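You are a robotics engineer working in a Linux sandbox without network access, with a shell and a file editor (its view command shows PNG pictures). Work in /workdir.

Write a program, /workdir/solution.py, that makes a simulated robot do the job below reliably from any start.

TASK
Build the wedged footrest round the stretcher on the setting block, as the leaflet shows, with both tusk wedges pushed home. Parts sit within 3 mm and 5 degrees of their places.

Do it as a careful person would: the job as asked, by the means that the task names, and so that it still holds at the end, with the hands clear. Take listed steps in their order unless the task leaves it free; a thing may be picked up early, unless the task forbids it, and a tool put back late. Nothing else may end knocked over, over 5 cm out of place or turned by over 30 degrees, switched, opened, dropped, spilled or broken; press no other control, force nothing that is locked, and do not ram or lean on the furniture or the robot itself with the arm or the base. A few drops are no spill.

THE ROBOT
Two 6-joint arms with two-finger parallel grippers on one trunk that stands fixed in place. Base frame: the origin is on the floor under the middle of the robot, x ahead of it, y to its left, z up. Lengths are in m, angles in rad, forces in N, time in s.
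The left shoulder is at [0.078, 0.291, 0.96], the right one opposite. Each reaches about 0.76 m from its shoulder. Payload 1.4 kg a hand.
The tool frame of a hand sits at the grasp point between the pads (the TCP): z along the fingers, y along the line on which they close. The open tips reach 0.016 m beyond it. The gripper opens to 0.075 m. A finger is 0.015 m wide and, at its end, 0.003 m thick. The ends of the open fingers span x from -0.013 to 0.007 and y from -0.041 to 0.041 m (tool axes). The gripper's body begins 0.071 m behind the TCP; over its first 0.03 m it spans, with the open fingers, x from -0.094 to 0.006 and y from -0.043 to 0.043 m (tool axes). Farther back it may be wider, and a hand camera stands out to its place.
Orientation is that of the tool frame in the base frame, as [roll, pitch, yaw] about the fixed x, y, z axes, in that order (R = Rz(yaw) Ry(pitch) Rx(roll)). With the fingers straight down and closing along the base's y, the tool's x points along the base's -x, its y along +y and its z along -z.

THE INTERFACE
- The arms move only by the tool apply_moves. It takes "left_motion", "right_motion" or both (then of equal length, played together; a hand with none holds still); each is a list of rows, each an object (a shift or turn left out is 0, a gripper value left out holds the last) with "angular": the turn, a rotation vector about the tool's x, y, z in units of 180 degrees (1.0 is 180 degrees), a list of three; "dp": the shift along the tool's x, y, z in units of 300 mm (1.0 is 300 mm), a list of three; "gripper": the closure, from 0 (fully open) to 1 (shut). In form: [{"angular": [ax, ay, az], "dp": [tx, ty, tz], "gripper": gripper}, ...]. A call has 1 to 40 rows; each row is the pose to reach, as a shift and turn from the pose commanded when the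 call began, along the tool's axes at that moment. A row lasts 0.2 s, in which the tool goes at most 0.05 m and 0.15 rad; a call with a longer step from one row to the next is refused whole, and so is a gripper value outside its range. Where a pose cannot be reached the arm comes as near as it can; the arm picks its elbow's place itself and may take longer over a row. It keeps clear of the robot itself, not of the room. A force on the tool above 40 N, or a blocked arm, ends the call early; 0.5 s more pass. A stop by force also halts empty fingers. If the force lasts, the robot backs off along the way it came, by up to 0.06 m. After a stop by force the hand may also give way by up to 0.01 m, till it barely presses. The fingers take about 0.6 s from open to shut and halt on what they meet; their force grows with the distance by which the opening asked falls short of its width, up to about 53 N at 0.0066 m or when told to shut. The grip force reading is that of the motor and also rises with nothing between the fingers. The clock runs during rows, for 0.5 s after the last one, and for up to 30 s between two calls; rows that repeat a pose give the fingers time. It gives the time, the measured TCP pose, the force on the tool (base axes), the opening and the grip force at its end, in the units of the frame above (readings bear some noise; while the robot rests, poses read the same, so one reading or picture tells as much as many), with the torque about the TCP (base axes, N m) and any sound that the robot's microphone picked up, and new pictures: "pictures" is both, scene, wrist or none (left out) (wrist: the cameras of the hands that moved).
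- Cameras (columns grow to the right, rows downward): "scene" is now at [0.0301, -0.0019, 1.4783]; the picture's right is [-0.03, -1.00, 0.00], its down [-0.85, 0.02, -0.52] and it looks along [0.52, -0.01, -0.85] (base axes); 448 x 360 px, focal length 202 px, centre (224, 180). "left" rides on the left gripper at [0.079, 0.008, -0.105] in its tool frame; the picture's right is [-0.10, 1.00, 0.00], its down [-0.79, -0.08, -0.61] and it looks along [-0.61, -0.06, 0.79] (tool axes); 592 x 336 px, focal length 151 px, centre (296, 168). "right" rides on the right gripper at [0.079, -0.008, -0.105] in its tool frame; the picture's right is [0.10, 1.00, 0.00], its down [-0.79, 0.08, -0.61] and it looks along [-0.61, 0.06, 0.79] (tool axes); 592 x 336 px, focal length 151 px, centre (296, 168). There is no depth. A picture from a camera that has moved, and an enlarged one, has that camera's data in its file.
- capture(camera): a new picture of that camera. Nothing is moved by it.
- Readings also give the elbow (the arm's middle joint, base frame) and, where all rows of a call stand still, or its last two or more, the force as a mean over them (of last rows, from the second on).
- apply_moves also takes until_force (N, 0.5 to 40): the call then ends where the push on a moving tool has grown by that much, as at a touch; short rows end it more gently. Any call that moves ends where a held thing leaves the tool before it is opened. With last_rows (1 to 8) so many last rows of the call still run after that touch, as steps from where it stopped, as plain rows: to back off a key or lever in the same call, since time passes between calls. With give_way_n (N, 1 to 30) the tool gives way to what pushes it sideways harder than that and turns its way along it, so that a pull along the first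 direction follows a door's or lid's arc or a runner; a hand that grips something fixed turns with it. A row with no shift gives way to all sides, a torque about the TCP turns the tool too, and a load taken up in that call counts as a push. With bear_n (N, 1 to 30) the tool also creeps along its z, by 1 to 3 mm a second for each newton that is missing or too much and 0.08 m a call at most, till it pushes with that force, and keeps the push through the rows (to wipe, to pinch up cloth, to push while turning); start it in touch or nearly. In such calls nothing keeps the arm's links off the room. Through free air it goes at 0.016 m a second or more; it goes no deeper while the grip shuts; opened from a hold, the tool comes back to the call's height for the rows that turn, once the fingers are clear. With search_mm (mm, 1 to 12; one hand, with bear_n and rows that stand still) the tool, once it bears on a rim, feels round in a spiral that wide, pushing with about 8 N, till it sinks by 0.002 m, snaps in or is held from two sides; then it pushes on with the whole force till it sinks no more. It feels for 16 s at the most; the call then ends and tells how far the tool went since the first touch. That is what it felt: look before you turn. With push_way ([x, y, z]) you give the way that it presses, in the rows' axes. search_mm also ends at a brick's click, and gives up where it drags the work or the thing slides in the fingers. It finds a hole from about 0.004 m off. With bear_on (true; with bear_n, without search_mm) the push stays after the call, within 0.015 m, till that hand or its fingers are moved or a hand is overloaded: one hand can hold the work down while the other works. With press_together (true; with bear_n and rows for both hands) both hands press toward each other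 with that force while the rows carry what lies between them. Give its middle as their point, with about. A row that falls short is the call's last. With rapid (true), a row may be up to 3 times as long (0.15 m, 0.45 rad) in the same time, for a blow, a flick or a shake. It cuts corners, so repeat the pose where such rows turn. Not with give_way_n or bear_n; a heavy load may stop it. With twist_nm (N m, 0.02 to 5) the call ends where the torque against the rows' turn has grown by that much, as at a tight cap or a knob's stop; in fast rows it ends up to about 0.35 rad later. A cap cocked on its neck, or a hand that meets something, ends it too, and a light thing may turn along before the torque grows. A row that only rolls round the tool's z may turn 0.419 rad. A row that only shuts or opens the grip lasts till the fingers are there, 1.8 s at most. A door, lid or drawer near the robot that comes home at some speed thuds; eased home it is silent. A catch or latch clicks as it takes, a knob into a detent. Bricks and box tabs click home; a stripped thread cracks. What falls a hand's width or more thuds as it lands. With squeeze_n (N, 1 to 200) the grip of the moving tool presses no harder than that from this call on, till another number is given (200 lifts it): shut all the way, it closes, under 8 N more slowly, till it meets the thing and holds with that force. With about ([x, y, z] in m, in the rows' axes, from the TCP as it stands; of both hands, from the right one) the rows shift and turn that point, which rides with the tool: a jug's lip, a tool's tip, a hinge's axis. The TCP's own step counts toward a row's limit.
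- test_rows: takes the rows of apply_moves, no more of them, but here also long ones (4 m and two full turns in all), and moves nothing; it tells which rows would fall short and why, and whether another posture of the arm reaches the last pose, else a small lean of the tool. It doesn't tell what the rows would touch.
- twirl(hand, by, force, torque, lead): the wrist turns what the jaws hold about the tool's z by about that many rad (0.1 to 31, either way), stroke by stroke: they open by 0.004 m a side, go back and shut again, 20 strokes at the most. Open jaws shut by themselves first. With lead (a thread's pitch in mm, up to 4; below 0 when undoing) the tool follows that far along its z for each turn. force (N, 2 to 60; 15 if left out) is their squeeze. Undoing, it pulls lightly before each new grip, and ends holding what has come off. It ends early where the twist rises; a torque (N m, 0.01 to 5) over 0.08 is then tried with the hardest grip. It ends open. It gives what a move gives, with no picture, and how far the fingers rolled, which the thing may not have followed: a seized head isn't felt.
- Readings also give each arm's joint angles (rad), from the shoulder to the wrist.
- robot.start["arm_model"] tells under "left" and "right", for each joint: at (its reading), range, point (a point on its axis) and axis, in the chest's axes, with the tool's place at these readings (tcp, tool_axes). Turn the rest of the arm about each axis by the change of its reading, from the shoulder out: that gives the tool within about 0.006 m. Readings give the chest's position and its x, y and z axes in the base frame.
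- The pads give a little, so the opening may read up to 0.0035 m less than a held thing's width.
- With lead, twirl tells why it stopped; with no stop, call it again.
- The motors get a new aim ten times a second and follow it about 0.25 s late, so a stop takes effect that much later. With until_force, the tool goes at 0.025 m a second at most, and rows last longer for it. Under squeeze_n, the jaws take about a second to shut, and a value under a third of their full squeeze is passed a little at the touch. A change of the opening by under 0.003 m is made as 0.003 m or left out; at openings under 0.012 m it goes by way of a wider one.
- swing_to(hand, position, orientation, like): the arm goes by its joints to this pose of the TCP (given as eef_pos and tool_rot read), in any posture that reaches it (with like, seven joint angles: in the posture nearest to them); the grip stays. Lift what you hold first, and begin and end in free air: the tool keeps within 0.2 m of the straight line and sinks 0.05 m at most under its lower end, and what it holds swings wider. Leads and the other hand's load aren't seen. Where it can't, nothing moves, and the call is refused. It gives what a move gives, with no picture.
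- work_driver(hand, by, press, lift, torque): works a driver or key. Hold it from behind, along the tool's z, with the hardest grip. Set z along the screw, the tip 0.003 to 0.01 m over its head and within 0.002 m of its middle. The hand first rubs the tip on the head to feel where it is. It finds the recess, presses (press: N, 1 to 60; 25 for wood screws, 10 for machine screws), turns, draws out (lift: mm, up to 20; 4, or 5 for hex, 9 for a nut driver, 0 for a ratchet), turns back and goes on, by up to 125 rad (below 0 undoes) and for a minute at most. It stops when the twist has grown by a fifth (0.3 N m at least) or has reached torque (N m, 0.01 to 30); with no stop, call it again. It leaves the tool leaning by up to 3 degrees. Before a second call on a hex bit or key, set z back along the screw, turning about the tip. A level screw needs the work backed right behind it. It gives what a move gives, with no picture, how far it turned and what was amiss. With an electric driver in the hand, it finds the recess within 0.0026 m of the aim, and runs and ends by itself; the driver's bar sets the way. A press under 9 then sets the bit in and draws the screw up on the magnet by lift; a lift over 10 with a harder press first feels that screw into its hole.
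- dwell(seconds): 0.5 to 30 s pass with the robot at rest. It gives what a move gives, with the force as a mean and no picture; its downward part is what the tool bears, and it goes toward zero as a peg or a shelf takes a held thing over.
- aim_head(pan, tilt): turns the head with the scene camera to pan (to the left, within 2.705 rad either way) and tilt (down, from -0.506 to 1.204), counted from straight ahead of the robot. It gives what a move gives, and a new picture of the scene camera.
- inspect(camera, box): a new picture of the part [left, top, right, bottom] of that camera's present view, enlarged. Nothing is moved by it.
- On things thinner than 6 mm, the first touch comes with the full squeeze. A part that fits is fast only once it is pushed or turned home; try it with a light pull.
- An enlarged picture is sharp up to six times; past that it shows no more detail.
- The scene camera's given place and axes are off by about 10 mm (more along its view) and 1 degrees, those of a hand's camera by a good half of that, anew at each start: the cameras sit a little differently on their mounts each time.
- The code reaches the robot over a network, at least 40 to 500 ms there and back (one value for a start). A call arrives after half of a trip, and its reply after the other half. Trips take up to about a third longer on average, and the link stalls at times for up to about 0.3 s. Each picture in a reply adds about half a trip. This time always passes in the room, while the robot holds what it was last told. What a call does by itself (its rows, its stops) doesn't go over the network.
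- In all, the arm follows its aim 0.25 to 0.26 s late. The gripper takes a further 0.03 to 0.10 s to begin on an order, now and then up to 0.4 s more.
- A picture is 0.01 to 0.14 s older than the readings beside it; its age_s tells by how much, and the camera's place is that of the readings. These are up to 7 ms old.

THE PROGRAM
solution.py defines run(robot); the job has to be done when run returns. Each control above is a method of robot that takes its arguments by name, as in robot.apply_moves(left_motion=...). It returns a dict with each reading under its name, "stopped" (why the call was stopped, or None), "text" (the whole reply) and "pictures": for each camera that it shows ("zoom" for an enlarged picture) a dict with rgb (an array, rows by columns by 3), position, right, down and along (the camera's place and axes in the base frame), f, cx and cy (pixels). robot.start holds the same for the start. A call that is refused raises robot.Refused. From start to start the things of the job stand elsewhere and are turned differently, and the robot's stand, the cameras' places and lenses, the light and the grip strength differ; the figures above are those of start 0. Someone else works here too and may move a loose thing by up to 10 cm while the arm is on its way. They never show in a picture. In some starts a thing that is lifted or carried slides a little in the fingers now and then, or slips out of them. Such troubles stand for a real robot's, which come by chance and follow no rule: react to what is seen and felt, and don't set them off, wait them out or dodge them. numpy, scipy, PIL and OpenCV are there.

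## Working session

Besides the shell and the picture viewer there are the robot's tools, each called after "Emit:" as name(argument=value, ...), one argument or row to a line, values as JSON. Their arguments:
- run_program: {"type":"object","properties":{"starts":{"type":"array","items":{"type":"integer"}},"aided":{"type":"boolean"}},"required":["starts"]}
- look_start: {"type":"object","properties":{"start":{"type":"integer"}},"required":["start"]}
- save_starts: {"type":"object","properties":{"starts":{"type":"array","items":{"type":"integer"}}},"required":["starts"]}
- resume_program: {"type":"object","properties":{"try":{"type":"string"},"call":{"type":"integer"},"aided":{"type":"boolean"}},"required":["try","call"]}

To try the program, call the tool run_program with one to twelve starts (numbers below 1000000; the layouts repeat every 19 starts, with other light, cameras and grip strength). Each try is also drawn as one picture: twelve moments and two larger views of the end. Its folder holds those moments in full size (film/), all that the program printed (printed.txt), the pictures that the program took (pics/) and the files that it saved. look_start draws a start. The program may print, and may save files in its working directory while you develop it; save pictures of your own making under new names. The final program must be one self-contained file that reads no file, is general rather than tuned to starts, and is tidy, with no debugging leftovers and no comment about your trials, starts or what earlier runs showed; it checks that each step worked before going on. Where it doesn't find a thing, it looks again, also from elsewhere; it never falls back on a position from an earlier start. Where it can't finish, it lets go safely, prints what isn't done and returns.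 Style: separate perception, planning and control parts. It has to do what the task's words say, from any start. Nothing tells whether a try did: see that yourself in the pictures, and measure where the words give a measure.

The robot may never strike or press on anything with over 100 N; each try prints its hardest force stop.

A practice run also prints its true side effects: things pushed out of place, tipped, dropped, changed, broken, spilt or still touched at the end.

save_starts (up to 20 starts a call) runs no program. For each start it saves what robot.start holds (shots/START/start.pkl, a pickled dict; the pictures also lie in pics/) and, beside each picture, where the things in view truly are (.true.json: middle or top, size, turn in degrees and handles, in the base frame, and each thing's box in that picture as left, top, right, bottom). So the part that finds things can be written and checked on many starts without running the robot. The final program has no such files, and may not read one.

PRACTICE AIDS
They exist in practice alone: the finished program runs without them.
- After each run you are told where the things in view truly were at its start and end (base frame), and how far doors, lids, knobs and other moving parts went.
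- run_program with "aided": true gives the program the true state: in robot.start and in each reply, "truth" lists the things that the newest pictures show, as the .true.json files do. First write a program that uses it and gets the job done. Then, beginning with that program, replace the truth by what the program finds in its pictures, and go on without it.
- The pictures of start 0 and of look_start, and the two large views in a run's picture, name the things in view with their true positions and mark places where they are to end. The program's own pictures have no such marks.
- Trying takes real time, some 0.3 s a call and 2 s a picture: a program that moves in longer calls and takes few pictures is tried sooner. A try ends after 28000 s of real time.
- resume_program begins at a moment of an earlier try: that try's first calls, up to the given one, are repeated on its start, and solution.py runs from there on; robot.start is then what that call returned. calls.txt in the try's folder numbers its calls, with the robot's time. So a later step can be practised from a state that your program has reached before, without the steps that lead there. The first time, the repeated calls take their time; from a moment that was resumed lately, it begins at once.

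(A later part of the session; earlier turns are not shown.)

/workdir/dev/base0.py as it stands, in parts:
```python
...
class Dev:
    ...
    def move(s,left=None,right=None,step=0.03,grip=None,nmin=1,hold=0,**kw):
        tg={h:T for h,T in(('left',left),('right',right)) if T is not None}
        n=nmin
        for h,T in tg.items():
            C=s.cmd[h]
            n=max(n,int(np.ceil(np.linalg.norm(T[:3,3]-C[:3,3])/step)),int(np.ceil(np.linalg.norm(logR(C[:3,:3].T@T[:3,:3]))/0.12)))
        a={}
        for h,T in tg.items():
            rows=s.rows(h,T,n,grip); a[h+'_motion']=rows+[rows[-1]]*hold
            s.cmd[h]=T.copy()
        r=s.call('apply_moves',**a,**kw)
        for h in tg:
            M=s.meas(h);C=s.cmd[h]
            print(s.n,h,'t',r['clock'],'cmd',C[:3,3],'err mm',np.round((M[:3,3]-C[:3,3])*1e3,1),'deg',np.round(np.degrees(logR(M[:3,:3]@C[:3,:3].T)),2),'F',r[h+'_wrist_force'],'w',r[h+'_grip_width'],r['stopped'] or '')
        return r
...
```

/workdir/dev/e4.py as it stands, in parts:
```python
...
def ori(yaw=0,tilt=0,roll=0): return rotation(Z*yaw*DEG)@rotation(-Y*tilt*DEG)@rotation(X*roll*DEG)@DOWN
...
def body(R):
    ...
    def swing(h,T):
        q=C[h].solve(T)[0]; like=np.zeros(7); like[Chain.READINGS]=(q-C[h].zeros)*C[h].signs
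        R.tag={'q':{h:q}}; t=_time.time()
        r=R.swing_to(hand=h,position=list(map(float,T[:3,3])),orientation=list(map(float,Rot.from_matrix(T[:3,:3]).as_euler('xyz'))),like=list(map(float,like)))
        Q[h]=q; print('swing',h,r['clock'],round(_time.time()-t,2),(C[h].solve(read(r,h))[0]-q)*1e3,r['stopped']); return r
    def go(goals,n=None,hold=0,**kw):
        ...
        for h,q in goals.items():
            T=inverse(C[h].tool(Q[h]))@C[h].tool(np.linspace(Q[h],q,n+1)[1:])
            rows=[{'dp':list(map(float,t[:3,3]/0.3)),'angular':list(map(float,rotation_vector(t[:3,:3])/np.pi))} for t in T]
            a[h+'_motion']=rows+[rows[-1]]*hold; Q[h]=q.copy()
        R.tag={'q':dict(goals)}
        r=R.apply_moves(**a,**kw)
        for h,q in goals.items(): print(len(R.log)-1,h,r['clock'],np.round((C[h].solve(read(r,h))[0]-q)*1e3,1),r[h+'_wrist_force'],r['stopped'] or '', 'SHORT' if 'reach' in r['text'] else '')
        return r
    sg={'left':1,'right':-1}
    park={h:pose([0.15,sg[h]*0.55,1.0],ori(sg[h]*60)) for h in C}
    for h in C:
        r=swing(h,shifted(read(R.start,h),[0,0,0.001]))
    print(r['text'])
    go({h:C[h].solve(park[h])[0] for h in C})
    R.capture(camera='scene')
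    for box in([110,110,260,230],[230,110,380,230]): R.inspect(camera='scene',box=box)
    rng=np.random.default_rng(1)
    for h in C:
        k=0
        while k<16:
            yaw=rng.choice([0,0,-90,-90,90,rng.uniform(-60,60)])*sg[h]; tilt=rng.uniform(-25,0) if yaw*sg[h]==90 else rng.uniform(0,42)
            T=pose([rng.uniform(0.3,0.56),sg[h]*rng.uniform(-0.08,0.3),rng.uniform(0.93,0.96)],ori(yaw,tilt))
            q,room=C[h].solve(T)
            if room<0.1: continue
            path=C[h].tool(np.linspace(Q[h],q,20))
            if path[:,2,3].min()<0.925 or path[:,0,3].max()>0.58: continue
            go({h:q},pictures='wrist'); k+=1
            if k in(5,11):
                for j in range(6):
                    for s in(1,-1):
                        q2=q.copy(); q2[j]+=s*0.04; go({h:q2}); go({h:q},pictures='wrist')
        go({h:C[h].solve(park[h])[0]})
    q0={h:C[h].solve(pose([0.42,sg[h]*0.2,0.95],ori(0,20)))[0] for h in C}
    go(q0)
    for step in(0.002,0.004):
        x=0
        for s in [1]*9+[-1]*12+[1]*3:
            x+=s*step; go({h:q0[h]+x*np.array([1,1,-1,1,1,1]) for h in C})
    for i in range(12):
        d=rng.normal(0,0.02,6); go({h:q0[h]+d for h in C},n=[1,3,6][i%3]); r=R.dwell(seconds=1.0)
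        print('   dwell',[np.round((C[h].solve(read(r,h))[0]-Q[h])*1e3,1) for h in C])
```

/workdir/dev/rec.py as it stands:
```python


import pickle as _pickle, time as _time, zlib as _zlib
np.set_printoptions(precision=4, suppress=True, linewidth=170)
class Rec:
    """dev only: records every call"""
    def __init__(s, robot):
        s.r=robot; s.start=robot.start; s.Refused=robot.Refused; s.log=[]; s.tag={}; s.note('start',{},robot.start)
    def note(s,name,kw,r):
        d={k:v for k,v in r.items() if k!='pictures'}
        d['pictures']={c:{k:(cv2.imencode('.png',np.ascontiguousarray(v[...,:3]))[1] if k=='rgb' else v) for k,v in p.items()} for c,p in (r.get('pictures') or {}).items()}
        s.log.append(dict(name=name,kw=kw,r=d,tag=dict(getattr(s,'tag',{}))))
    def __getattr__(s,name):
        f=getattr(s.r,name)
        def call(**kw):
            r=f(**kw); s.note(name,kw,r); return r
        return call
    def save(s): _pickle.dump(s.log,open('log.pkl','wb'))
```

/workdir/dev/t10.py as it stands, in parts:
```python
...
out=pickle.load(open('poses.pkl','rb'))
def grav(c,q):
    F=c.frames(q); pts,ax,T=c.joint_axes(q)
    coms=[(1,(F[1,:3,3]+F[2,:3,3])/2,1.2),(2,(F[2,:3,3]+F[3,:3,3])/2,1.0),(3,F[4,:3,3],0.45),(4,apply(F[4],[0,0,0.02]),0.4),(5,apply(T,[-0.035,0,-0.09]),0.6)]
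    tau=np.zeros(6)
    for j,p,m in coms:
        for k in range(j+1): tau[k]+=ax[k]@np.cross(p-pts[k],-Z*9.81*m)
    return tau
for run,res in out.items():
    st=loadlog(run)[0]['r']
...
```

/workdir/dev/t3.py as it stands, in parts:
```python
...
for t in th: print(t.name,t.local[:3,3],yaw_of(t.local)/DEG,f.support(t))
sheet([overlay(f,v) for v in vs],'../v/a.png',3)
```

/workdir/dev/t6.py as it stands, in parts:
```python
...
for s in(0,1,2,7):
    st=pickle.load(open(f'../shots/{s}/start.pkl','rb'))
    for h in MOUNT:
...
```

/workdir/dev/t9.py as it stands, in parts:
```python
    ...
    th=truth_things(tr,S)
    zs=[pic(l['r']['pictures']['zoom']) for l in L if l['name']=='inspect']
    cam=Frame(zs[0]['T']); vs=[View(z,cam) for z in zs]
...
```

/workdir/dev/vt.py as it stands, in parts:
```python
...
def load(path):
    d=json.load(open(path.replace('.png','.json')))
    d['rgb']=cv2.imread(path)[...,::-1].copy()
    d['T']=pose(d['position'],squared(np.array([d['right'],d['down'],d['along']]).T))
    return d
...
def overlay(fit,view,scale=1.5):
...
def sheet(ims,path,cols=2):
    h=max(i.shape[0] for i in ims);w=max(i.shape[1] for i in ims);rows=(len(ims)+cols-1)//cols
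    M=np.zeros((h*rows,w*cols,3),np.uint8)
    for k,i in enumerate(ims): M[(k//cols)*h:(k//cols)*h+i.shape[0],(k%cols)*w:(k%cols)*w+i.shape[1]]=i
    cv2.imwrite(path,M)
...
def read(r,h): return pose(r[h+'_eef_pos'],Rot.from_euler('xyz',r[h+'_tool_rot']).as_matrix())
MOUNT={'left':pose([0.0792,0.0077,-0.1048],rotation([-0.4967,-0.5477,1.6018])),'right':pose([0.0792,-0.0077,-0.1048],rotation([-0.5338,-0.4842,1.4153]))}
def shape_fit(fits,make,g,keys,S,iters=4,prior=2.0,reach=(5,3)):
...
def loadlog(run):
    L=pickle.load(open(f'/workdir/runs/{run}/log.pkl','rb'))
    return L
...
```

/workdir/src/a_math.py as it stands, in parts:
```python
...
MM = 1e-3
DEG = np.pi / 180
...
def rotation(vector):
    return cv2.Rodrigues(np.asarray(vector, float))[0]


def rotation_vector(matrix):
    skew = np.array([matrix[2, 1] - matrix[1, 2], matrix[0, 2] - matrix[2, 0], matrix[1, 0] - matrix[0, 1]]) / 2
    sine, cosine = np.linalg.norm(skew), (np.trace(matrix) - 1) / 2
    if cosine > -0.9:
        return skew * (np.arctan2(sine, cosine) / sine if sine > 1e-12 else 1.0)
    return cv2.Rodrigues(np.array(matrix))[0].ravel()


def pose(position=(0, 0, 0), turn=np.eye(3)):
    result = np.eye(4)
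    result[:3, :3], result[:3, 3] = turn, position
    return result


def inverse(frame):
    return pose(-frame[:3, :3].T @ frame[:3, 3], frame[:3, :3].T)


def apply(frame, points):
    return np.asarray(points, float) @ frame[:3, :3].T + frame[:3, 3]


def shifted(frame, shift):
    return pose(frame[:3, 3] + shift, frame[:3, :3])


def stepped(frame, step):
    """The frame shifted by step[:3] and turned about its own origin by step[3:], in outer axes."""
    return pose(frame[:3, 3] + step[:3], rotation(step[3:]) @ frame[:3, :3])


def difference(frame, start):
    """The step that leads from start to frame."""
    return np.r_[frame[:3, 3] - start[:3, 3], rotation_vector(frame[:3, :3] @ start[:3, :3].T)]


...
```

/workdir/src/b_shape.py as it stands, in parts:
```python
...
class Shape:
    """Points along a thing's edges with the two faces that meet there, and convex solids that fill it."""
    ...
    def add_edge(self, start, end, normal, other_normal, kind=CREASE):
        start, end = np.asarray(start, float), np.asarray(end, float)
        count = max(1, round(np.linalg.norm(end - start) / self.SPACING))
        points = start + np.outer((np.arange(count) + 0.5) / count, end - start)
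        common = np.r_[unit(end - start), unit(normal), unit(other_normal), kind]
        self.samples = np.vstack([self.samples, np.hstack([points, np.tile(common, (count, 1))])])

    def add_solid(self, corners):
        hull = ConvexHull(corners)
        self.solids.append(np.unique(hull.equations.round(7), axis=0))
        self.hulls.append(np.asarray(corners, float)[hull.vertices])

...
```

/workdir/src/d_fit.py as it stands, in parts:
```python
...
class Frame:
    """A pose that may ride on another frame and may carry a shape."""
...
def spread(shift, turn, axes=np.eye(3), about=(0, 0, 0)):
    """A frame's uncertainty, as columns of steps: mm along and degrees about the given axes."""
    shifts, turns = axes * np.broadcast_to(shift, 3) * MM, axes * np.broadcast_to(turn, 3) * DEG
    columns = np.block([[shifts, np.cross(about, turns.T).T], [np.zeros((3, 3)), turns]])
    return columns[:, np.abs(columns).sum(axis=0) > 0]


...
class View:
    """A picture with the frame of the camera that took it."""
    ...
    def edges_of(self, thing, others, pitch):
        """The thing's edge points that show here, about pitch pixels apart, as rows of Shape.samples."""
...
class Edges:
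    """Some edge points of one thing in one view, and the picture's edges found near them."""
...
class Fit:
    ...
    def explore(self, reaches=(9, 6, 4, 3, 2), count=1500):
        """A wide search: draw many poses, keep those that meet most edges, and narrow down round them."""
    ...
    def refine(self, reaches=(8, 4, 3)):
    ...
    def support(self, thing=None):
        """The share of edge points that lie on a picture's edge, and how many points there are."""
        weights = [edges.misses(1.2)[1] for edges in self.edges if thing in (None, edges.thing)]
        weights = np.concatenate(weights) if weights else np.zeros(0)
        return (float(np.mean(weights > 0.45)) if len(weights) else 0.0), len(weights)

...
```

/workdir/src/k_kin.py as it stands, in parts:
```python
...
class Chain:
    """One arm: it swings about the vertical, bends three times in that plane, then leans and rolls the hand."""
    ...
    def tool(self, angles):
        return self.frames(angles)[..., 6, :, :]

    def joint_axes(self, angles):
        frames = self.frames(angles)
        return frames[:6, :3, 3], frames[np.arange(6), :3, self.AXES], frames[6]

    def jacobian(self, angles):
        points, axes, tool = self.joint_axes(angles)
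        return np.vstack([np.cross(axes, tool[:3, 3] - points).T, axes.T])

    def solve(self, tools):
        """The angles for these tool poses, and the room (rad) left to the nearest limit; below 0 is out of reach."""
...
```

```bash
cd /workdir/dev; cat > t11.py <<'E'
src=open('t10.py').read(); exec(src[:src.index('for run,res')])
def study(names,show=()):
  tot=[]
  for run,res in out.items():
    st=loadlog(run)[0]['r']
    for h in MOUNT:
        c=Chain(st,h); rs=[r for r in res if r['h']==h and r['sup'][0]>0.9]
        qs=np.array([c.solve(r['T'])[0] for r in rs]); tau=np.array([grav(c,q) for q in qs]); qm=np.array([0,.7,1,1.2,0,0])
        W=np.array([1/np.hypot(r['doubt'],[7e-4]*3+[2e-3]*3) for r in rs])
        pri=dict(off=[2]*6,mt=[6]*3+[.6]*3,sag=[1]*6,gain=[1]*6,quad=[1]*6,base=[4]*3+[.4]*3,sgn=[.3]*6,len=[2]*3)
        sp=np.concatenate([pri[n] for n in names]); idx=np.cumsum([0]+[len(pri[n]) for n in names])
        def model(x):
            p={n:np.zeros(len(pri[n])) for n in pri}; p.update({n:x[a:b] for n,a,b in zip(names,idx,idx[1:])})
            dq=(p['off']+(tau-tau.mean(0))*p['sag']+p['gain']*(qs-qm)+p['quad']*(qs-qm)**2+p['sgn']*np.tanh(tau/0.05))*DEG
            T=stepped(np.eye(4),np.r_[p['base'][:3]*MM,0,0,0])@c.base@pose((0,0,0),rotation(p['base'][3:]*DEG))@inverse(c.base)@c.tool(qs+dq)@pose(p['mt'][:3]*MM)
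            M=stepped(MOUNT[h],np.r_[0,0,0,p['mt'][3:]*DEG])@inverse(MOUNT[h])
            return np.array([difference(r['true'],t@M) for r,t in zip(rs,T)]),p
        s=least_squares(lambda x:np.r_[(model(x)[0]*W).ravel(),x/sp],np.zeros(len(sp))); e,p=model(s.x); tot.append(np.r_[e[:,:3].std(0)*1e3,e[:,3:].std(0)/DEG,s.cost])
        if show: print(run[-1],h[0],*[f'{n} {np.round(p[n],2)}' for n in show],np.round(tot[-1],1))
  print(names,np.round(np.mean(tot,0),2))
study(['off','mt','sag'])
study(['off','mt','sag','base'],['base'])
study(['off','mt','sag','gain'],['gain'])
study(['off','mt','sag','gain','quad'],['quad'])
study(['off','mt','sag','gain','sgn'],['sag','sgn'])
E
python3 t11.py
```

```text
['off', 'mt', 'sag'] [  1.01   2.04   0.85   0.2    0.21   0.15 304.06]
0 l base [-1.15 -3.9  -1.15  0.08 -0.49 -0.  ] [ 0.5  0.8  0.6  0.1  0.1  0.1 74.5]
0 r base [10.48 -1.68 -1.55  0.09 -0.29  0.01] [ 0.7  0.8  0.5  0.1  0.2  0.1 76.4]
1 l base [ 6.45  0.11 -1.51 -0.12 -1.3  -0.  ] [ 0.5  0.9  0.5  0.1  0.1  0.1 83.9]
1 r base [11.85  4.21 -2.11  0.1  -0.74 -0.01] [ 0.5  0.5  0.4  0.1  0.1  0.1 62.3]
4 l base [ 9.95 -2.38 -3.39 -0.28 -0.34 -0.03] [  0.6   0.9   0.6   0.1   0.2   0.1 100.1]
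4 r base [12.46  3.36 -3.89 -0.09 -1.04 -0.  ] [ 0.7  0.5  0.4  0.1  0.1  0.1 69.6]
['off', 'mt', 'sag', 'base'] [ 0.57  0.74  0.48  0.09  0.14  0.13 77.78]
0 l gain [-0.32 -0.43  0.24 -0.01 -0.13 -0.09] [  0.5   1.1   0.7   0.1   0.2   0.1 115.4]
0 r gain [-0.73 -0.64  0.12  0.65 -0.1  -0.02] [  1.2   1.6   0.6   0.2   0.2   0.2 229.4]
1 l gain [-0.39 -0.63  1.1   2.66 -0.15 -0.07] [  0.7   1.    0.7   0.3   0.1   0.1 163.1]
1 r gain [-1.14  1.32  0.37  1.49 -0.06 -0.14] [  0.9   1.4   0.8   0.2   0.2   0.3 269.2]
4 l gain [-1.09  0.99  1.28  2.91  0.21 -0.2 ] [  1.    1.2   0.7   0.2   0.2   0.2 179.3]
4 r gain [-1.08 -0.43  0.19  2.16 -0.14  0.09] [  0.9   1.5   0.8   0.2   0.2   0.3 312.9]
['off', 'mt', 'sag', 'gain'] [  0.86   1.28   0.71   0.2    0.18   0.21 211.56]
0 l quad [-0.62  0.17 -0.16  0.58 -0.22 -0.1 ] [  0.5   1.    0.7   0.1   0.1   0.2 108.1]
0 r quad [ 0.32  0.61 -0.27 -1.6  -1.53  0.04] [  1.1   1.5   0.6   0.2   0.2   0.2 205.7]
1 l quad [ 0.4   1.16 -0.74  0.06 -1.01 -0.02] [  0.6   1.    0.7   0.2   0.1   0.2 151.8]
1 r quad [ 0.09 -0.01  0.14 -0.79 -1.15  0.2 ] [  0.8   1.3   0.7   0.2   0.2   0.2 249.6]
4 l quad [ 0.77  2.02 -0.95  0.42 -0.63 -0.1 ] [  0.8   1.    0.7   0.1   0.2   0.2 159.9]
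4 r quad [ 0.66  0.26 -0.06 -1.52 -0.24  0.05] [  0.8   1.4   0.8   0.2   0.2   0.3 301. ]
['off', 'mt', 'sag', 'gain', 'quad'] [  0.77   1.2    0.69   0.19   0.19   0.2  196.  ]
0 l sag [0.   0.13 0.27 0.26 0.84 0.  ] sgn [-0.   -0.01 -0.   -0.1  -0.32  0.01] [  0.5   1.1   0.7   0.1   0.1   0.1 108. ]
0 r sag [ 0.    0.03  0.13 -0.36 -0.47  0.02] sgn [-0.    0.03 -0.02  0.37  0.54  0.03] [  1.1   1.5   0.5   0.2   0.2   0.2 199.6]
1 l sag [-0.    0.19 -0.06  2.09  0.95 -0.  ] sgn [-0.    0.02 -0.02  0.12 -0.48 -0.01] [  0.7   1.    0.7   0.2   0.1   0.1 149.8]
1 r sag [-0.   -0.2   1.07 -1.05 -0.53  0.03] sgn [ 0.    0.05 -0.03  0.45  0.25  0.05] [  0.9   1.4   0.7   0.2   0.2   0.3 252.7]
4 l sag [-0.   -0.11  0.25  2.27  0.05 -0.  ] sgn [-0.    0.07 -0.05 -0.   -0.37 -0.01] [  1.    1.1   0.7   0.1   0.2   0.2 172.3]
4 r sag [-0.   -0.02  0.77 -0.24 -0.52  0.03] sgn [-0.    0.05 -0.05  0.52  0.23  0.06] [  0.9   1.4   0.8   0.2   0.2   0.3 290.7]
['off', 'mt', 'sag', 'gain', 'sgn'] [  0.85   1.22   0.68   0.18   0.19   0.2  195.52]
```

```bash
cd /workdir; python3 - <<'E'
s=open('dev/e4.py').read()
s=s[:s.index("    sg={'left'")]+'''
    sg={'left':1,'right':-1}
    for h in C: r=swing(h,shifted(read(R.start,h),[0,0,0.001]))
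    T0={'left':pose([0.45,0.2,0.95],ori(0,20)),'right':pose([0.5,-0.12,0.95],ori(90,30))}
    go({h:C[h].solve(T0[h])[0] for h in C})
    def path(offs,joint=False,name=''):
        a={}
        for h in C:
            q0=C[h].solve(T0[h])[0]
            Ts=[C[h].tool(q0+o) if joint else shifted(T0[h],np.array(o)*MM) for o in offs]
            B=inverse(C[h].tool(Q[h]))
            a[h+'_motion']=[{'dp':list(map(float,(B@t)[:3,3]/0.3)),'angular':list(map(float,rotation_vector((B@t)[:3,:3])/np.pi))} for t in Ts]
            Q[h]=C[h].solve(Ts[-1])[0]
        R.tag={'q':dict(Q)}
        return R.apply_moves(**a)
    def show(name,r): print(name,*[np.round(np.r_[difference(read(r,h),C[h].tool(Q[h]))[:3]*1e3,difference(read(r,h),C[h].tool(Q[h]))[3:]/DEG],1) for h in C])
    for k in range(2):
        path([(0,30,20)]); show('fast',path([(0,0,0)]))
        for i in range(4): show(' dwell',R.dwell(seconds=0.5))
    for n in(1,4,12):
        for k in range(5):
            path([(0,0,20)]); show(f'down{n}',path([(0,0,20-20*(i+1)/n) for i in range(n)]+[(0,0,0)]*2))
    for n in(10,):
        for k in range(5):
            path([(15,15,15)]); show(f'diag{n}',path([(15-15*(i+1)/n,)*3 for i in range(n)]+[(0,0,0)]*2))
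    rng=np.random.default_rng(0)
    for amp,n,per in((0.016,10,2),(0.014,20,4),(0.012,20,2)):
        for k in range(5):
            path([rng.normal(0,6,3)])
            show(f'dither{amp,n,per}',path([amp*(1-0.8*i/n)*np.cos(2*np.pi*i/per)*np.array([1,1,-1,1,1,1]) for i in range(n)]+[np.zeros(6)]*2,True))
    for k in range(3):
        path([(0,0,20)])
        for z in range(18,-1,-3): show(f'step{z}',path([(0,0,z)]))
'''
open('dev/e5.py','w').write(s)
E
cat src/a_math.py src/k_kin.py dev/rec.py dev/e5.py > solution.py
```

```text
(no output)
```

Emit:
run_program(
  starts=[1],
)

```text
start 1: the program ran to its end; ended at 183 s after 109 calls; force stops 0; side effects: none; picture: runs/008_start1/film.png
truly, at the start (base frame, m): leg board middle [0.429, 0.239, 0.8], turned -106.0 degrees; tusk wedge middle [0.338, 0.046, 0.777], turned -95.0 degrees; notched rail middle [0.359, -0.359, 0.756], turned 162.0 degrees; tread board middle [0.41, 0.337, 0.749], turned -3.0 degrees; leg board middle [0.473, -0.19, 0.8], turned -69.0 degrees; tusk wedge middle [0.32, -0.177, 0.777], turned -95.0 degrees; notched rail middle [0.344, -0.264, 0.756], turned 8.0 degrees; tread board middle [0.375, 0.437, 0.749], turned 8.0 degrees; walnut peg middle [0.335, 0.003, 0.766], turned -95.0 degrees; walnut peg middle [0.331, -0.041, 0.766], turned -95.0 degrees; walnut peg middle [0.327, -0.085, 0.766], turned -95.0 degrees; walnut peg middle [0.324, -0.129, 0.766], turned -95.0 degrees; peg holder middle [0.329, -0.063, 0.749], turned -95.0 degrees; tenoned stretcher middle [0.451, 0.05, 0.799], turned -90.0 degrees; leaflet middle [0.689, -0.089, 0.873], turned -99.0 degrees
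truly, at the end (base frame, m): leg board middle [0.429, 0.239, 0.8], turned -106.0 degrees; tusk wedge middle [0.338, 0.046, 0.777], turned -95.0 degrees; notched rail middle [0.359, -0.359, 0.756], turned 162.0 degrees; tread board middle [0.41, 0.337, 0.749], turned -3.0 degrees; leg board middle [0.473, -0.19, 0.8], turned -69.0 degrees; tusk wedge middle [0.32, -0.177, 0.777], turned -95.0 degrees; notched rail middle [0.344, -0.264, 0.756], turned 8.0 degrees; tread board middle [0.375, 0.437, 0.749], turned 8.0 degrees; walnut peg middle [0.335, 0.003, 0.766], turned -95.0 degrees; walnut peg middle [0.331, -0.041, 0.766], turned -95.0 degrees; walnut peg middle [0.327, -0.085, 0.766], turned -95.0 degrees; walnut peg middle [0.324, -0.129, 0.766], turned -95.0 degrees; tenoned stretcher middle [0.451, 0.05, 0.799], turned -90.0 degrees; leaflet middle [0.689, -0.089, 0.873], turned -99.0 degrees; peg holder middle [0.329, -0.063, 0.749], turned -95.0 degrees; star knob middle [0.426, -0.51, 0.752], turned 90.0 degrees
```

```bash
cd /workdir; tail -n +5 runs/008_start1/dbg.txt
```

```text
fast [ 0.1 -1.2  2.7 -0.3 -0.3 -0.2] [ 0.9 -0.8 -2.3 -0.3  0.3 -0.1]
 dwell [ 0.1 -0.9  2.6 -0.4 -0.3 -0.2] [-0.5 -1.5 -4.2 -0.5  0.7 -0.2]
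 dwell [ 0.1 -0.9  2.6 -0.4 -0.3 -0.2] [-0.5 -1.5 -4.2 -0.5  0.7 -0.2]
 dwell [ 0.  -0.9  2.5 -0.4 -0.3 -0.2] [-0.6 -1.5 -4.2 -0.5  0.7 -0.2]
 dwell [ 0.  -0.9  2.5 -0.4 -0.3 -0.2] [-0.6 -1.5 -4.2 -0.5  0.7 -0.2]
fast [ 0.  -1.6  4.4 -0.3 -0.4 -0.1] [ 0.7 -0.2 -2.6 -0.4  0.5 -0.2]
 dwell [-0.1 -1.5  4.5 -0.4 -0.4 -0.1] [ 0.3 -0.2 -3.3 -0.4  0.7 -0.2]
 dwell [-0.1 -1.5  4.5 -0.4 -0.4 -0.1] [ 0.3 -0.2 -3.3 -0.4  0.7 -0.2]
 dwell [-0.1 -1.5  4.4 -0.4 -0.3 -0.1] [ 0.3 -0.2 -3.3 -0.4  0.7 -0.2]
 dwell [-0.1 -1.5  4.4 -0.4 -0.3 -0.1] [ 0.3 -0.2 -3.3 -0.4  0.7 -0.2]
down1 [-0.4 -0.4  3.3 -0.3 -0.1 -0. ] [-2.3 -1.6 -6.8 -0.6  1.1 -0.2]
down1 [-0.4 -0.7  2.9 -0.3 -0.1 -0.1] [-0.5 -0.6 -3.6 -0.4  0.5 -0.2]
down1 [-0.7 -0.5  1.6 -0.3  0.  -0.1] [-1.  -1.3 -5.3 -0.6  1.1 -0.2]
down1 [-0.8 -0.9  2.7 -0.3  0.  -0.1] [-0.2 -0.7 -2.  -0.4  0.6 -0.2]
down1 [-1.2 -1.2  0.8 -0.2  0.1 -0.2] [-1.  -1.1 -5.4 -0.5  0.9 -0.2]
down4 [-1.6 -0.8  0.2 -0.2  0.2 -0. ] [-0.4 -1.  -3.7 -0.5  0.7 -0.1]
down4 [-0.4 -0.9  2.7 -0.3 -0.1 -0. ] [-1.8 -1.8 -4.4 -0.5  0.8 -0.1]
down4 [-1.  -0.5  0.9 -0.3  0.  -0. ] [-0.5 -1.  -3.7 -0.5  0.7 -0.2]
down4 [-0.5 -0.7  2.2 -0.2  0.  -0.1] [-1.4 -0.9 -2.9 -0.4  0.5 -0.1]
down4 [-1.2 -0.9  1.5 -0.2  0.1 -0.1] [-0.8 -0.4 -4.2 -0.4  0.7 -0.1]
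down12 [-0.5 -0.6  1.9 -0.3  0.  -0.1] [-1.  -0.5 -2.9 -0.4  0.6 -0.1]
down12 [-0.3 -0.7  2.8 -0.3 -0.1 -0. ] [-0.7 -0.8 -4.1 -0.4  0.7 -0.1]
down12 [-1.2 -0.5  1.3 -0.2  0.1  0. ] [-1.4 -0.2 -4.2 -0.4  0.8 -0.1]
down12 [-0.6 -0.4  2.2 -0.3 -0.1 -0. ] [-0.7 -0.5 -3.5 -0.4  0.6 -0.1]
down12 [-0.8 -0.2  1.6 -0.2  0.1  0. ] [-1.1 -0.6 -4.4 -0.4  0.7 -0. ]
diag10 [-0.5  0.5 -1.2 -0.1  0.6 -0.1] [-1.4 -0.3 -4.4 -0.4  0.8 -0.1]
diag10 [-1.  -0.1 -2.9 -0.2  0.7 -0.2] [-1.2  0.  -3.2 -0.4  0.8 -0.1]
diag10 [-0.1 -0.3 -1.4 -0.2  0.6 -0.2] [-1.2 -0.2 -4.1 -0.4  0.9 -0.1]
diag10 [-0.5  0.2 -2.8 -0.1  0.6 -0.1] [-1.8  0.9 -4.6 -0.4  0.8 -0.1]
diag10 [-0.4  0.7 -2.5 -0.2  0.7 -0.2] [-1.9 -0.4 -4.7 -0.4  0.8 -0.2]
dither(0.016, 10, 2) [-1.2 -0.3 -0.9  0.   0.1 -0. ] [ 0.9 -0.1  0.1 -0.  -0.1  0.2]
dither(0.016, 10, 2) [-0.3  0.6 -0.1  0.1  0.   0.1] [-0.6 -0.1 -0.9  0.1  0.   0. ]
dither(0.016, 10, 2) [-0.3 -0.6 -1.3 -0.   0.1  0. ] [-0.4 -0.3 -1.8  0.   0.2  0.1]
dither(0.016, 10, 2) [-0.2 -0.1 -1.5  0.   0.2 -0.1] [-0.4 -0.2 -1.6 -0.1  0.1  0.1]
dither(0.016, 10, 2) [-0.3 -0.1 -1.3 -0.   0.1  0. ] [-1.1 -0.2 -2.1 -0.   0.2  0.2]
dither(0.014, 20, 4) [ 0.3 -0.1  0.9 -0.  -0.1 -0.1] [-0.7 -0.1 -0.7 -0.1 -0.   0.2]
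dither(0.014, 20, 4) [ 0.   0.   0.1  0.2  0.  -0. ] [0.4 0.7 0.6 0.1 0.  0.1]
dither(0.014, 20, 4) [-0.4  0.3  1.1  0.1  0.1 -0. ] [-0.3 -0.2 -2.3 -0.3  0.1  0. ]
dither(0.014, 20, 4) [ 0.1  0.1 -1.3 -0.   0.   0.1] [-0.8 -0.6 -3.  -0.2  0.4  0. ]
dither(0.014, 20, 4) [ 0.7  0.2 -2.  -0.1  0.1 -0.1] [ 0.8  0.3  0.3  0.  -0.2 -0. ]
dither(0.012, 20, 2) [ 0.  -0.2  0.3 -0.  -0.1  0.1] [-0.3  0.1 -0.7 -0.2  0.1  0. ]
dither(0.012, 20, 2) [ 0.   0.   0.5 -0.1 -0.1  0.1] [-0.1 -0.2  0.8  0.  -0.1  0.1]
dither(0.012, 20, 2) [-0.1  0.  -0.   0.2  0.1 -0. ] [-0.1 -0.2 -1.9  0.   0.2  0.1]
dither(0.012, 20, 2) [ 0.2 -0.9 -1.9  0.2  0.1 -0.2] [-0.4  1.3 -0.2 -0.  -0.1  0.1]
dither(0.012, 20, 2) [-0.2  0.7 -0.2 -0.   0.  -0. ] [ 0.  -0.6 -1.5 -0.2  0.1 -0.1]
step18 [-0.2  0.3 -0.5  0.1  0.1 -0.1] [-0.4 -0.6  2.5 -0.1 -0.3 -0.1]
step15 [-0.9  0.3  0.3  0.1  0.3 -0.1] [-0.7  0.4  2.1 -0.2 -0.1 -0.1]
step12 [-1.3  0.3 -0.4  0.1  0.3 -0.1] [-0.6 -0.6  0.1 -0.3  0.2 -0.2]
step9 [-0.5  0.2  0.8  0.1  0.2 -0.1] [-1.1 -0.7 -3.7 -0.4  0.6 -0.1]
step6 [-0.4  0.3  1.8  0.1  0.1 -0.1] [-0.9 -0.4 -4.  -0.4  0.6 -0.1]
step3 [-0.5  0.1  1.1  0.1  0.1 -0.1] [ 0.  -0.9 -3.2 -0.3  0.4 -0.2]
step0 [-0.6  0.2  1.5  0.1  0.1 -0.1] [-1.  -0.4 -4.1 -0.3  0.6 -0.1]
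step18 [-0.4  0.1 -0.9  0.1  0.1 -0.1] [ 1.3  0.4  4.9  0.1 -0.8 -0.1]
step15 [-0.9  0.5 -0.6  0.1  0.2 -0.1] [ 0.   0.   2.4 -0.1 -0.1 -0.1]
step12 [-0.1 -0.2  1.2  0.1  0.1 -0.1] [-1.1 -0.5 -2.7 -0.3  0.6 -0.1]
step9 [-0.5 -0.   0.1  0.1  0.1 -0.1] [-1.1 -0.2 -3.4 -0.4  0.6 -0.1]
step6 [-1.4  0.1 -0.4  0.1  0.3 -0.1] [-0.3 -0.7 -4.8 -0.4  0.7 -0.1]
step3 [-0.1 -0.2  1.3 -0.   0.  -0.1] [-0.5 -0.4 -3.  -0.3  0.6 -0.1]
step0 [-0.9  0.1  1.4  0.1  0.1 -0.1] [-0.5 -0.4 -4.5 -0.4  0.7 -0.2]
step18 [-0.1  0.4 -0.7  0.1  0.1 -0.1] [ 1.8  0.   4.3  0.1 -0.7 -0.1]
step15 [-0.4  0.4  0.4  0.1  0.1 -0.1] [ 0.  -0.4  1.5 -0.2 -0.  -0.1]
step12 [-0.8  0.4 -0.4  0.1  0.2 -0.1] [-0.5 -0.6 -0.9 -0.3  0.3 -0.1]
step9 [ 0.2  0.1  2.1  0.   0.  -0.1] [-0.2 -0.1 -2.6 -0.3  0.6 -0.1]
step6 [0.1 0.5 2.  0.  0.  0. ] [-0.4 -0.4 -2.6 -0.3  0.5 -0.1]
step3 [ 0.5  0.   1.7 -0.  -0.1 -0. ] [-0.6 -0.9 -4.  -0.4  0.8 -0.1]
step0 [-0.2 -0.5  1.4  0.1  0.1 -0.1] [ 0.3 -0.1 -3.1 -0.3  0.5 -0.1]
```

```bash
cd /workdir/dev; cat > t12.py <<'E'
exec(open('vt.py').read())
for run in('007_start0','007_start1','007_start4'):
  L=loadlog(run); st=L[0]['r']
  for h in MOUNT:
    c=Chain(st,h); A=[];B=[]
    for l in L:
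        if l['name']=='apply_moves' and h in l['tag']['q']:
            q=c.solve(read(l['r'],h))[0]; A.append(l['tag']['q'][h]-q); B.append(-c.jacobian(q).T@np.r_[l['r'][h+'_wrist_force'],l['r'][h+'_wrist_torque']])
    A=np.array(A);B=np.array(B); print(run,h,[round(np.polyfit(A[:,j],B[:,j],1)[0]) for j in range(6)],np.round(A.mean(0)*1e3,1),np.round(A.std(0)*1e3,1),np.round(B.std(0),2))
L=pickle.load(open('../runs/005_start0/log.pkl','rb')); c=Chain(L[0]['r'],'left')
for l in L[-15:-3]:
    q=c.solve(read(l['r'],'left'))[0]; d=c.solve(l['cmd']['left'])[0]-q; t=-c.jacobian(q).T@np.r_[l['r']['left_wrist_force'],l['r']['left_wrist_torque']]
    print(np.round(d*1e3),np.round(t,2),l['r']['left_wrist_force'])
E
python3 t12.py
cat > t5.py <<'E'
exec(open('vt.py').read())
F0=dict(ax=6.6,ay=2.27,bx=7.48,by=5.71,cx=7.72,cy=6.69,dx=9.07,dy=18.2,ex=-8.09,ey=-0.2,fx=-39.3,fy=1.3,hx=5.8,hy=0,hz=15.8,ix=-4.5,iy=0,iz=16)
F={k+s:v for k,v in F0.items() for s in 'AB'}
def mk(G):
    S={}
    for sg in(1,-1):
      for kind in'AB':
        g={k:G[k+kind] for k in F0}
        s=Shape(); m=np.array([1,sg,1])*MM
        P=lambda x,y,z:np.array([x,y,z])*m
        s.add_edge(P(g['ax'],g['ay'],11),P(g['bx'],g['by'],-11),X,X)
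        s.add_edge(P(g['cx'],g['cy'],-16),P(g['dx'],g['dy'],-46),X,X)
        s.add_edge(P(g['ex'],g['ey'],14),P(g['fx'],g['fy'],-20),-sg*Y,-sg*Y)
        s.add_edge(P(g['hx'],g['hy'],g['hz']),P(g['ix'],g['iy'],g['iz']),-sg*Y,-sg*Y)
        s.add_solid([P(x,y,z) for x,y,z in[(6,0.3,15),(-4,0.3,15),(6,1.5,14),(6,5,-14),(6,1.8,-14),(-34,2.5,-14),(-34,5,-14)]])
        s.add_solid([P(x,y,z) for x,y,z in[(6,5,-14),(6,1.8,-14),(-34,2.5,-14),(-34,5,-14),(7,21,-54),(5,5,-54),(-69,5,-54),(-69,21,-54)]])
        S[sg,kind]=s
    return S
S=mk(F)
R='../runs/005_start0/pics/'
class MultiFit(Fit):
    def gather(self,pitch):
        self.edges=[]
        for v in self.views:
            for t in v.things:
                s=v.edges_of(t,v.things,pitch)
                if v.closed: s=s[s[:,6]>0.5]
                if len(s): self.edges.append(Edges(v,t,s))
        return True
def fingers(h,w):
    k={'left':{1:'A',-1:'B'},'right':{1:'B',-1:'A'}}[h]
    return [Frame(pose(sg*w/2*Y),S[sg,k[sg]],name=(sg,k[sg])) for sg in(1,-1)]
fits=[]
for h,ims in(('left',[(6,7),(10,11),(15,16)]),('right',[(19,20),(24,25),(28,29)])):
    cam=Frame(MOUNT[h]); vs=[]
    for w,ii in zip((0.0751,0.0381,0.0),ims):
        for i in ii:
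            v=View(load(R+f'{i:03d}_zoom.png'),cam); v.things=fingers(h,w); v.closed=w==0; vs.append(v)
    f=MultiFit(vs[::2],[],{cam:spread(6,0.6)}).explore((16,12,9,6,4,3,2)).refine(); f.views=vs; f.refine(); fits.append(f)
small=[]
for s in range(1,19):
    st=pickle.load(open(f'../shots/{s}/start.pkl','rb'))
    for h in MOUNT:
        cam=Frame(MOUNT[h]); 
        small.append(Fit([View(st['pictures'][h],cam)],fingers(h,st[h+'_grip_width']),{cam:spread(5,0.5)},pitch=3).explore((9,6,4,3,2,1)).refine((3,2,2)))
shape_fit(fits+small,mk,F,[k for k in F if k[:2] not in('hy','iy','hx')],S,iters=8,prior=1.5,reach=(3,))
for f,h in zip(fits,MOUNT): print(h,difference(f.views[0].camera.local,MOUNT[h]),f.support())
sheet([overlay(f,v,1.0) for f in fits for v in f.views],'../v/a.png',3)
for k,h in enumerate(MOUNT):
    D=np.array([difference(f.views[0].camera.local,MOUNT[h]) for f in small[k::2]])*np.r_[[1e3]*3,[1/DEG]*3]; print(h,D.mean(0),D.std(0))
E
python3 t5.py
```

```text
007_start0 left [0, -7, 19, -8, 0, 1] [ 0.1  0.9 -3.5  0.7 -0.5  0.3] [3.6 6.3 7.7 6.1 4.5 4.2] [0.26 0.4  0.77 0.6  0.09 0.1 ]
007_start0 right [3, -17, 50, -25, 0, 4] [-0.4 -0.3 -2.5  1.1 -0.   0.6] [3.2 5.9 6.2 4.7 3.9 4.1] [0.21 0.31 0.7  0.48 0.09 0.06]
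007_start1 left [14, -6, 24, -15, -4, 6] [-0.  -0.  -0.9 -0.2  0.3  0.3] [3.1 6.  7.1 5.7 5.2 4.5] [0.28 0.43 0.78 0.62 0.1  0.11]
007_start1 right [-8, -9, 41, -10, 0, 1] [ 0.4 -0.2 -1.2  0.2  0.7 -0.2] [2.8 5.6 5.5 5.2 5.1 3.7] [0.21 0.3  0.7  0.5  0.09 0.06]
007_start4 left [0, 8, 4, 2, -1, 2] [ 0.4  0.6 -1.7  0.2 -0.6  0.4] [3.4 5.3 6.7 5.9 5.1 4.4] [0.24 0.39 0.73 0.57 0.09 0.09]
007_start4 right [2, -9, 35, -19, 0, 1] [ 0.5  0.4 -2.6  0.5  0.8  0.8] [2.7 5.6 5.6 5.2 4.4 3.7] [0.23 0.29 0.67 0.44 0.1  0.06]
[13.  5. -7.  8. 10. 19.] [-0.06  0.36  0.43  0.09  0.03  0.  ] [0.8, -0.1, 1.1]
[  7.  13. -11.   4.  10.  10.] [ 0.14 -0.02  0.04  0.02 -0.1   0.08] [0.0, -0.7, -0.1]
[ 5.  6. -4.  2.  9. 11.] [ 0.12 -0.08 -0.11 -0.05 -0.06  0.  ] [-0.3, -0.3, -0.1]
[  5.  32.   1. -28.   7.   9.] [-0.16  1.83  0.5  -0.59  0.05 -0.08] [-0.8, 1.0, 7.7]
[  4.  51.  20. -79.   9.   7.] [-0.17  3.33  0.82 -1.2  -0.04 -0.06] [-1.8, 1.3, 14.3]
[   2.   90.   30. -136.    2.    3.] [-0.06  6.64  2.07 -1.97 -0.28 -0.1 ] [-2.6, 1.3, 27.1]
[  -1.  154.   48. -253.   -3.    0.] [ 0.09  0.3   0.07 -0.15 -0.08  0.02] [-0.2, -0.3, 1.4]
[  -8.  213.   51. -340.  -16.   -5.] [-0.28  0.29  0.33  0.06  0.15 -0.03] [1.0, 0.7, 0.8]
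[  -9.  141.   64. -292.  -21.   -9.] [ 0.29  0.22  0.24  0.04 -0.22  0.03] [0.2, -1.1, 0.6]
[  -6.   55.   34. -108.  -17.   -7.] [-0.16  7.35  3.08 -1.36 -0.23 -0.02] [-0.9, 0.9, 27.5]
[  4. -24.  -7.  67.  -5.   2.] [ 0.11  0.15  0.33  0.19 -0.08 -0.02] [0.7, -0.5, 0.0]
[  4. -12.  -9.  60.  -4.   4.] [-0.28  0.38  0.34  0.09  0.1  -0.02] [0.7, 0.7, 1.0]
rms 0.46821718135932566 3963 1.9674373688138058
rms 0.4404268162874192 3970 0.5203961172746177
rms 0.4298509887624476 3961 1.548139522621012
rms 0.42842519681374547 3938 0.14967787308880537
rms 0.42420384008724554 3946 0.1268356864004596
rms 0.42894067004743996 3948 0.19578434927360605
rms 0.389528342888645 3918 0.2226785535550412
rms 0.3937958850415935 3933 0.19429337756488235
axA=6.67(±0.49), axB=6.91(±0.50), ayA=2.46(±0.19), ayB=1.57(±0.26), bxA=7.30(±0.47), bxB=7.59(±0.49), byA=6.01(±0.18), byB=5.23(±0.25), cxA=7.82(±0.48), cxB=8.43(±0.49), cyA=6.81(±0.28), cyB=5.62(±0.36), dxA=9.09(±0.48), dxB=7.91(±0.50), dyA=18.55(±0.30), dyB=18.76(±0.39), exA=-7.57(±1.39), exB=-8.36(±0.83), eyA=-0.18(±0.27), eyB=-0.14(±0.20), fxA=-38.26(±1.31), fxB=-37.85(±0.94), fyA=1.18(±0.27), fyB=0.93(±0.25), hzA=14.83(±0.79), hzB=15.44(±0.66), ixA=-4.55(±1.50), ixB=-4.47(±1.50), izA=15.52(±0.80), izB=15.88(±0.66)
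left [-0.0089  0.0058  0.0043 -0.0114 -0.006  -0.0036] (0.9740518962075848, 501)
right [-0.0006 -0.0038 -0.0044  0.0023 -0.0024  0.012 ] (0.9854166666666667, 480)
left [-1.1532 -0.205   2.5149  0.0633  0.0531 -0.0535] [3.8694 3.5879 5.353  0.2523 0.0924 0.1545]
right [-0.1223 -1.5372  0.2891  0.0267 -0.0279  0.0461] [3.8571 3.607  5.1561 0.3113 0.0687 0.1497]
```

View /workdir/v/a.png

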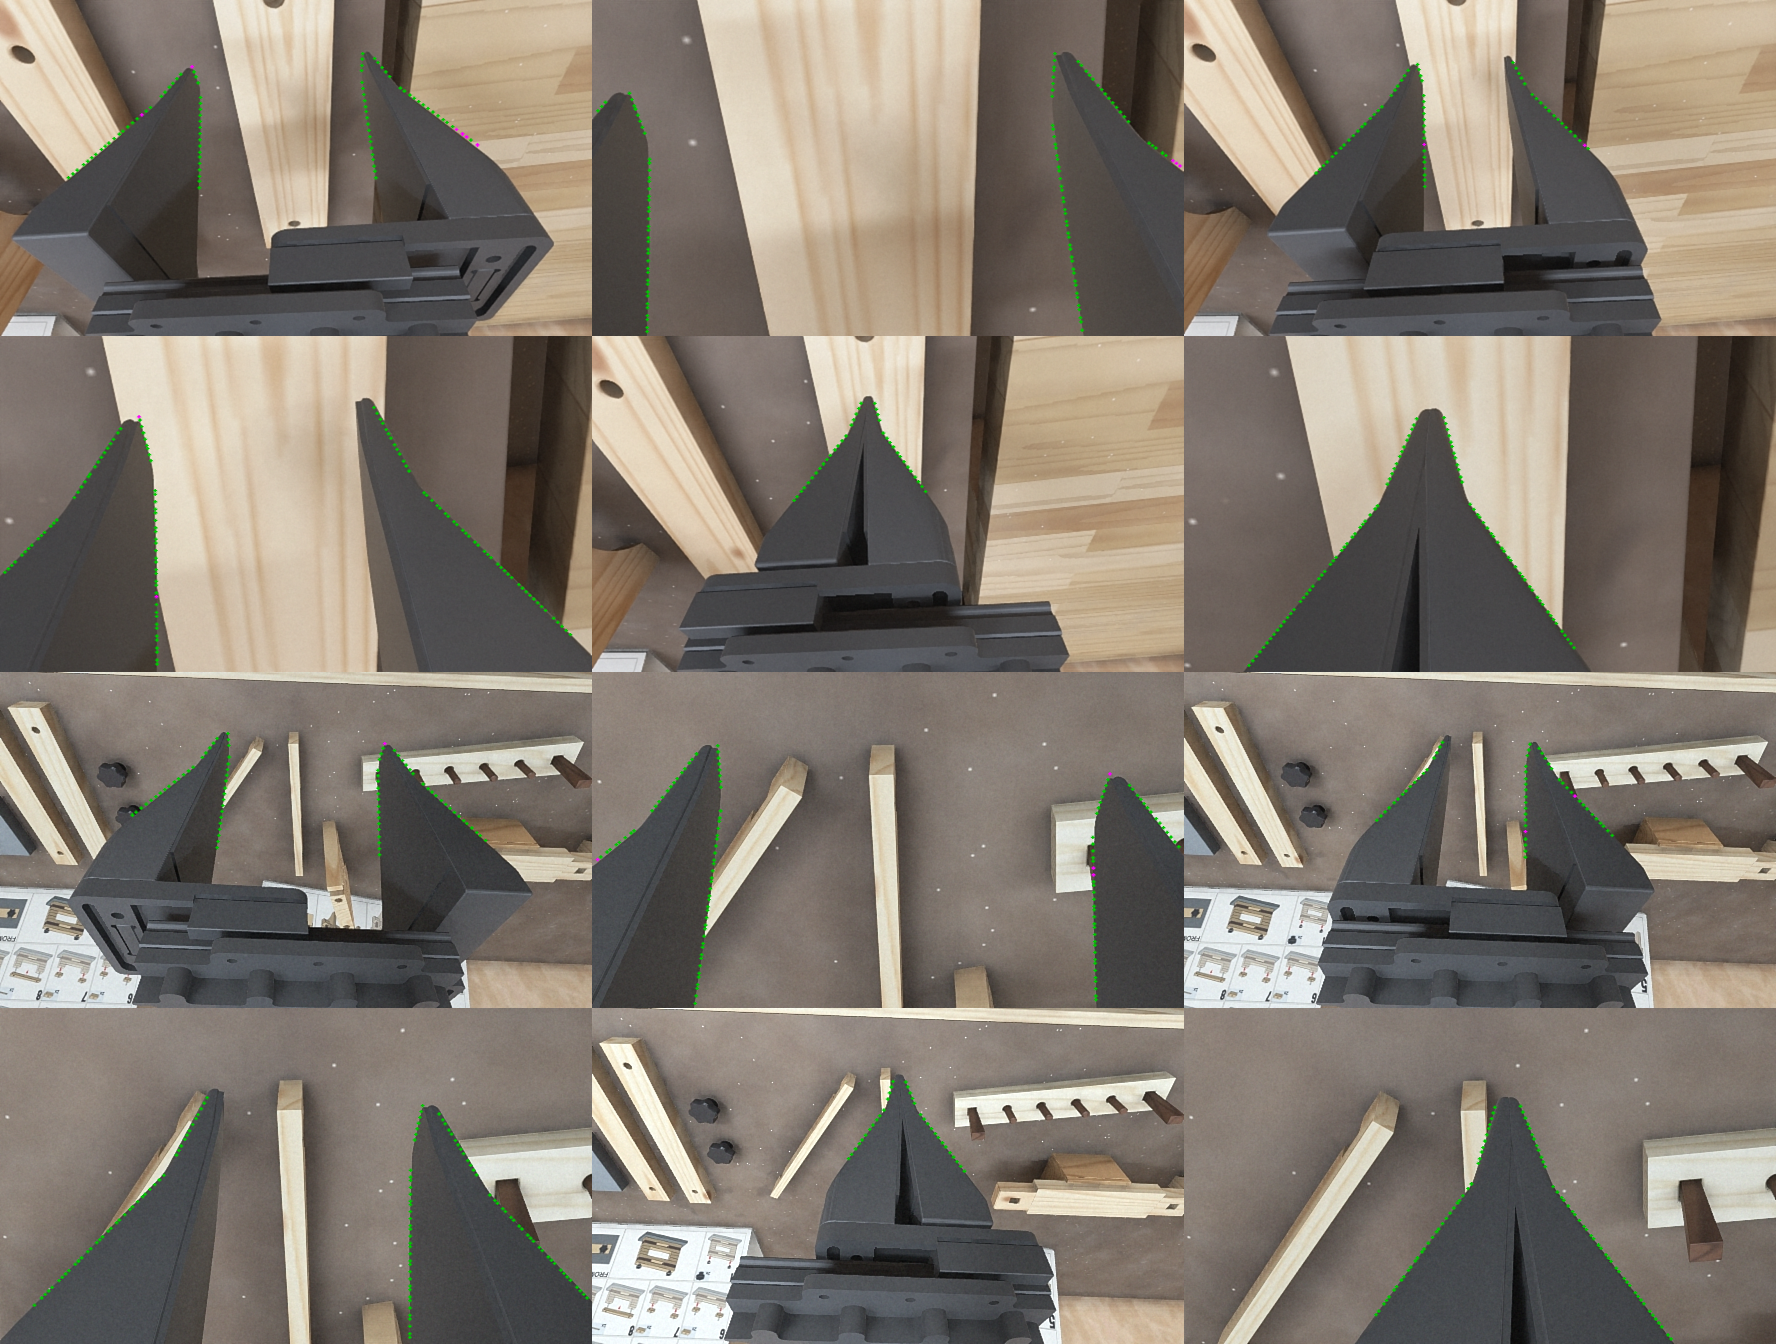

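```bash
cd /workdir/dev; cat > t13.py <<'E'
src=open('t11.py').read(); exec(src[:src.index("study(['off','mt','sag'])")])
study(['off','mt','base'])
def grav(c,q):
    pts,ax,T=c.joint_axes(q); return -np.cross(ax,apply(T,[-0.035,0,-0.09])-pts)[:,2]*10
study(['off','mt','base','sag'],['off','sag','base'])
study(['off','mt','base','sag','sgn'],['sag','sgn'])
E
python3 t13.py
```

```text
['off', 'mt', 'base'] [ 0.59  0.79  0.55  0.1   0.17  0.15 93.32]
0 l off [-0.1   0.19  0.19 -0.3  -1.16  1.51] sag [-0.    0.1   0.22 -0.04  0.34  0.01] base [-1.2  -3.86 -1.17  0.08 -0.49 -0.  ] [ 0.5  0.8  0.6  0.1  0.1  0.1 74.9]
0 r off [ 0.37 -0.06  0.44  2.16  1.42  3.76] sag [ 0.    0.12 -0.29  0.75  1.05  0.01] base [10.58 -1.66 -1.59  0.09 -0.28  0.01] [ 0.7  0.8  0.5  0.1  0.2  0.1 75. ]
1 l off [-0.11  0.63  0.56  1.13 -0.85 -0.08] sag [0.   0.15 0.03 0.32 0.88 0.  ] base [ 6.5   0.17 -1.59 -0.13 -1.29 -0.  ] [ 0.5  0.9  0.5  0.1  0.1  0.1 83.1]
1 r off [-0.35 -0.1   1.14  1.95 -0.5  -3.8 ] sag [-0.    0.12 -0.03  0.33  1.24  0.03] base [11.84  4.17 -1.86  0.09 -0.74 -0.01] [ 0.6  0.5  0.3  0.1  0.1  0.1 61.9]
4 l off [-0.69  0.81 -0.97  3.57 -1.9   4.86] sag [0.   0.08 0.26 0.21 0.25 0.01] base [ 9.82 -2.34 -3.33 -0.28 -0.33 -0.03] [  0.6   0.9   0.6   0.1   0.2   0.1 100.6]
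4 r off [-0.08  0.41  0.4   2.72  0.05 -2.74] sag [-0.    0.13  0.01  0.4   0.8  -0.01] base [12.56  3.37 -4.04 -0.09 -1.03 -0.  ] [ 0.7  0.5  0.3  0.1  0.1  0.1 68.4]
['off', 'mt', 'base', 'sag'] [ 0.57  0.74  0.48  0.09  0.14  0.13 77.32]
0 l sag [ 0.    0.1   0.21 -0.    0.96  0.01] sgn [-0.    0.    0.   -0.02 -0.17  0.01] [ 0.5  0.8  0.6  0.1  0.1  0.1 73.2]
0 r sag [ 0.    0.14 -0.32  0.86  0.46  0.02] sgn [-0.   -0.    0.01 -0.04  0.13  0.03] [ 0.7  0.7  0.5  0.1  0.2  0.1 72.9]
1 l sag [0.   0.1  0.13 0.11 0.88 0.  ] sgn [-0.    0.02  0.02  0.12  0.02  0.  ] [ 0.4  0.9  0.5  0.1  0.1  0.1 80.6]
1 r sag [-0.    0.11 -0.02  0.29  1.13  0.03] sgn [ 0.   -0.    0.03  0.05  0.03  0.05] [ 0.5  0.5  0.4  0.1  0.1  0.1 61.7]
4 l sag [0.   0.06 0.27 0.17 0.73 0.01] sgn [-0.    0.02 -0.02  0.02 -0.13  0.01] [ 0.6  0.9  0.6  0.1  0.2  0.1 99.6]
4 r sag [ 0.    0.12  0.01  0.35  0.23 -0.01] sgn [ 0.    0.01  0.01  0.04  0.12 -0.01] [ 0.6  0.5  0.3  0.1  0.1  0.1 66.9]
['off', 'mt', 'base', 'sag', 'sgn'] [ 0.56  0.73  0.47  0.09  0.14  0.13 75.81]
```

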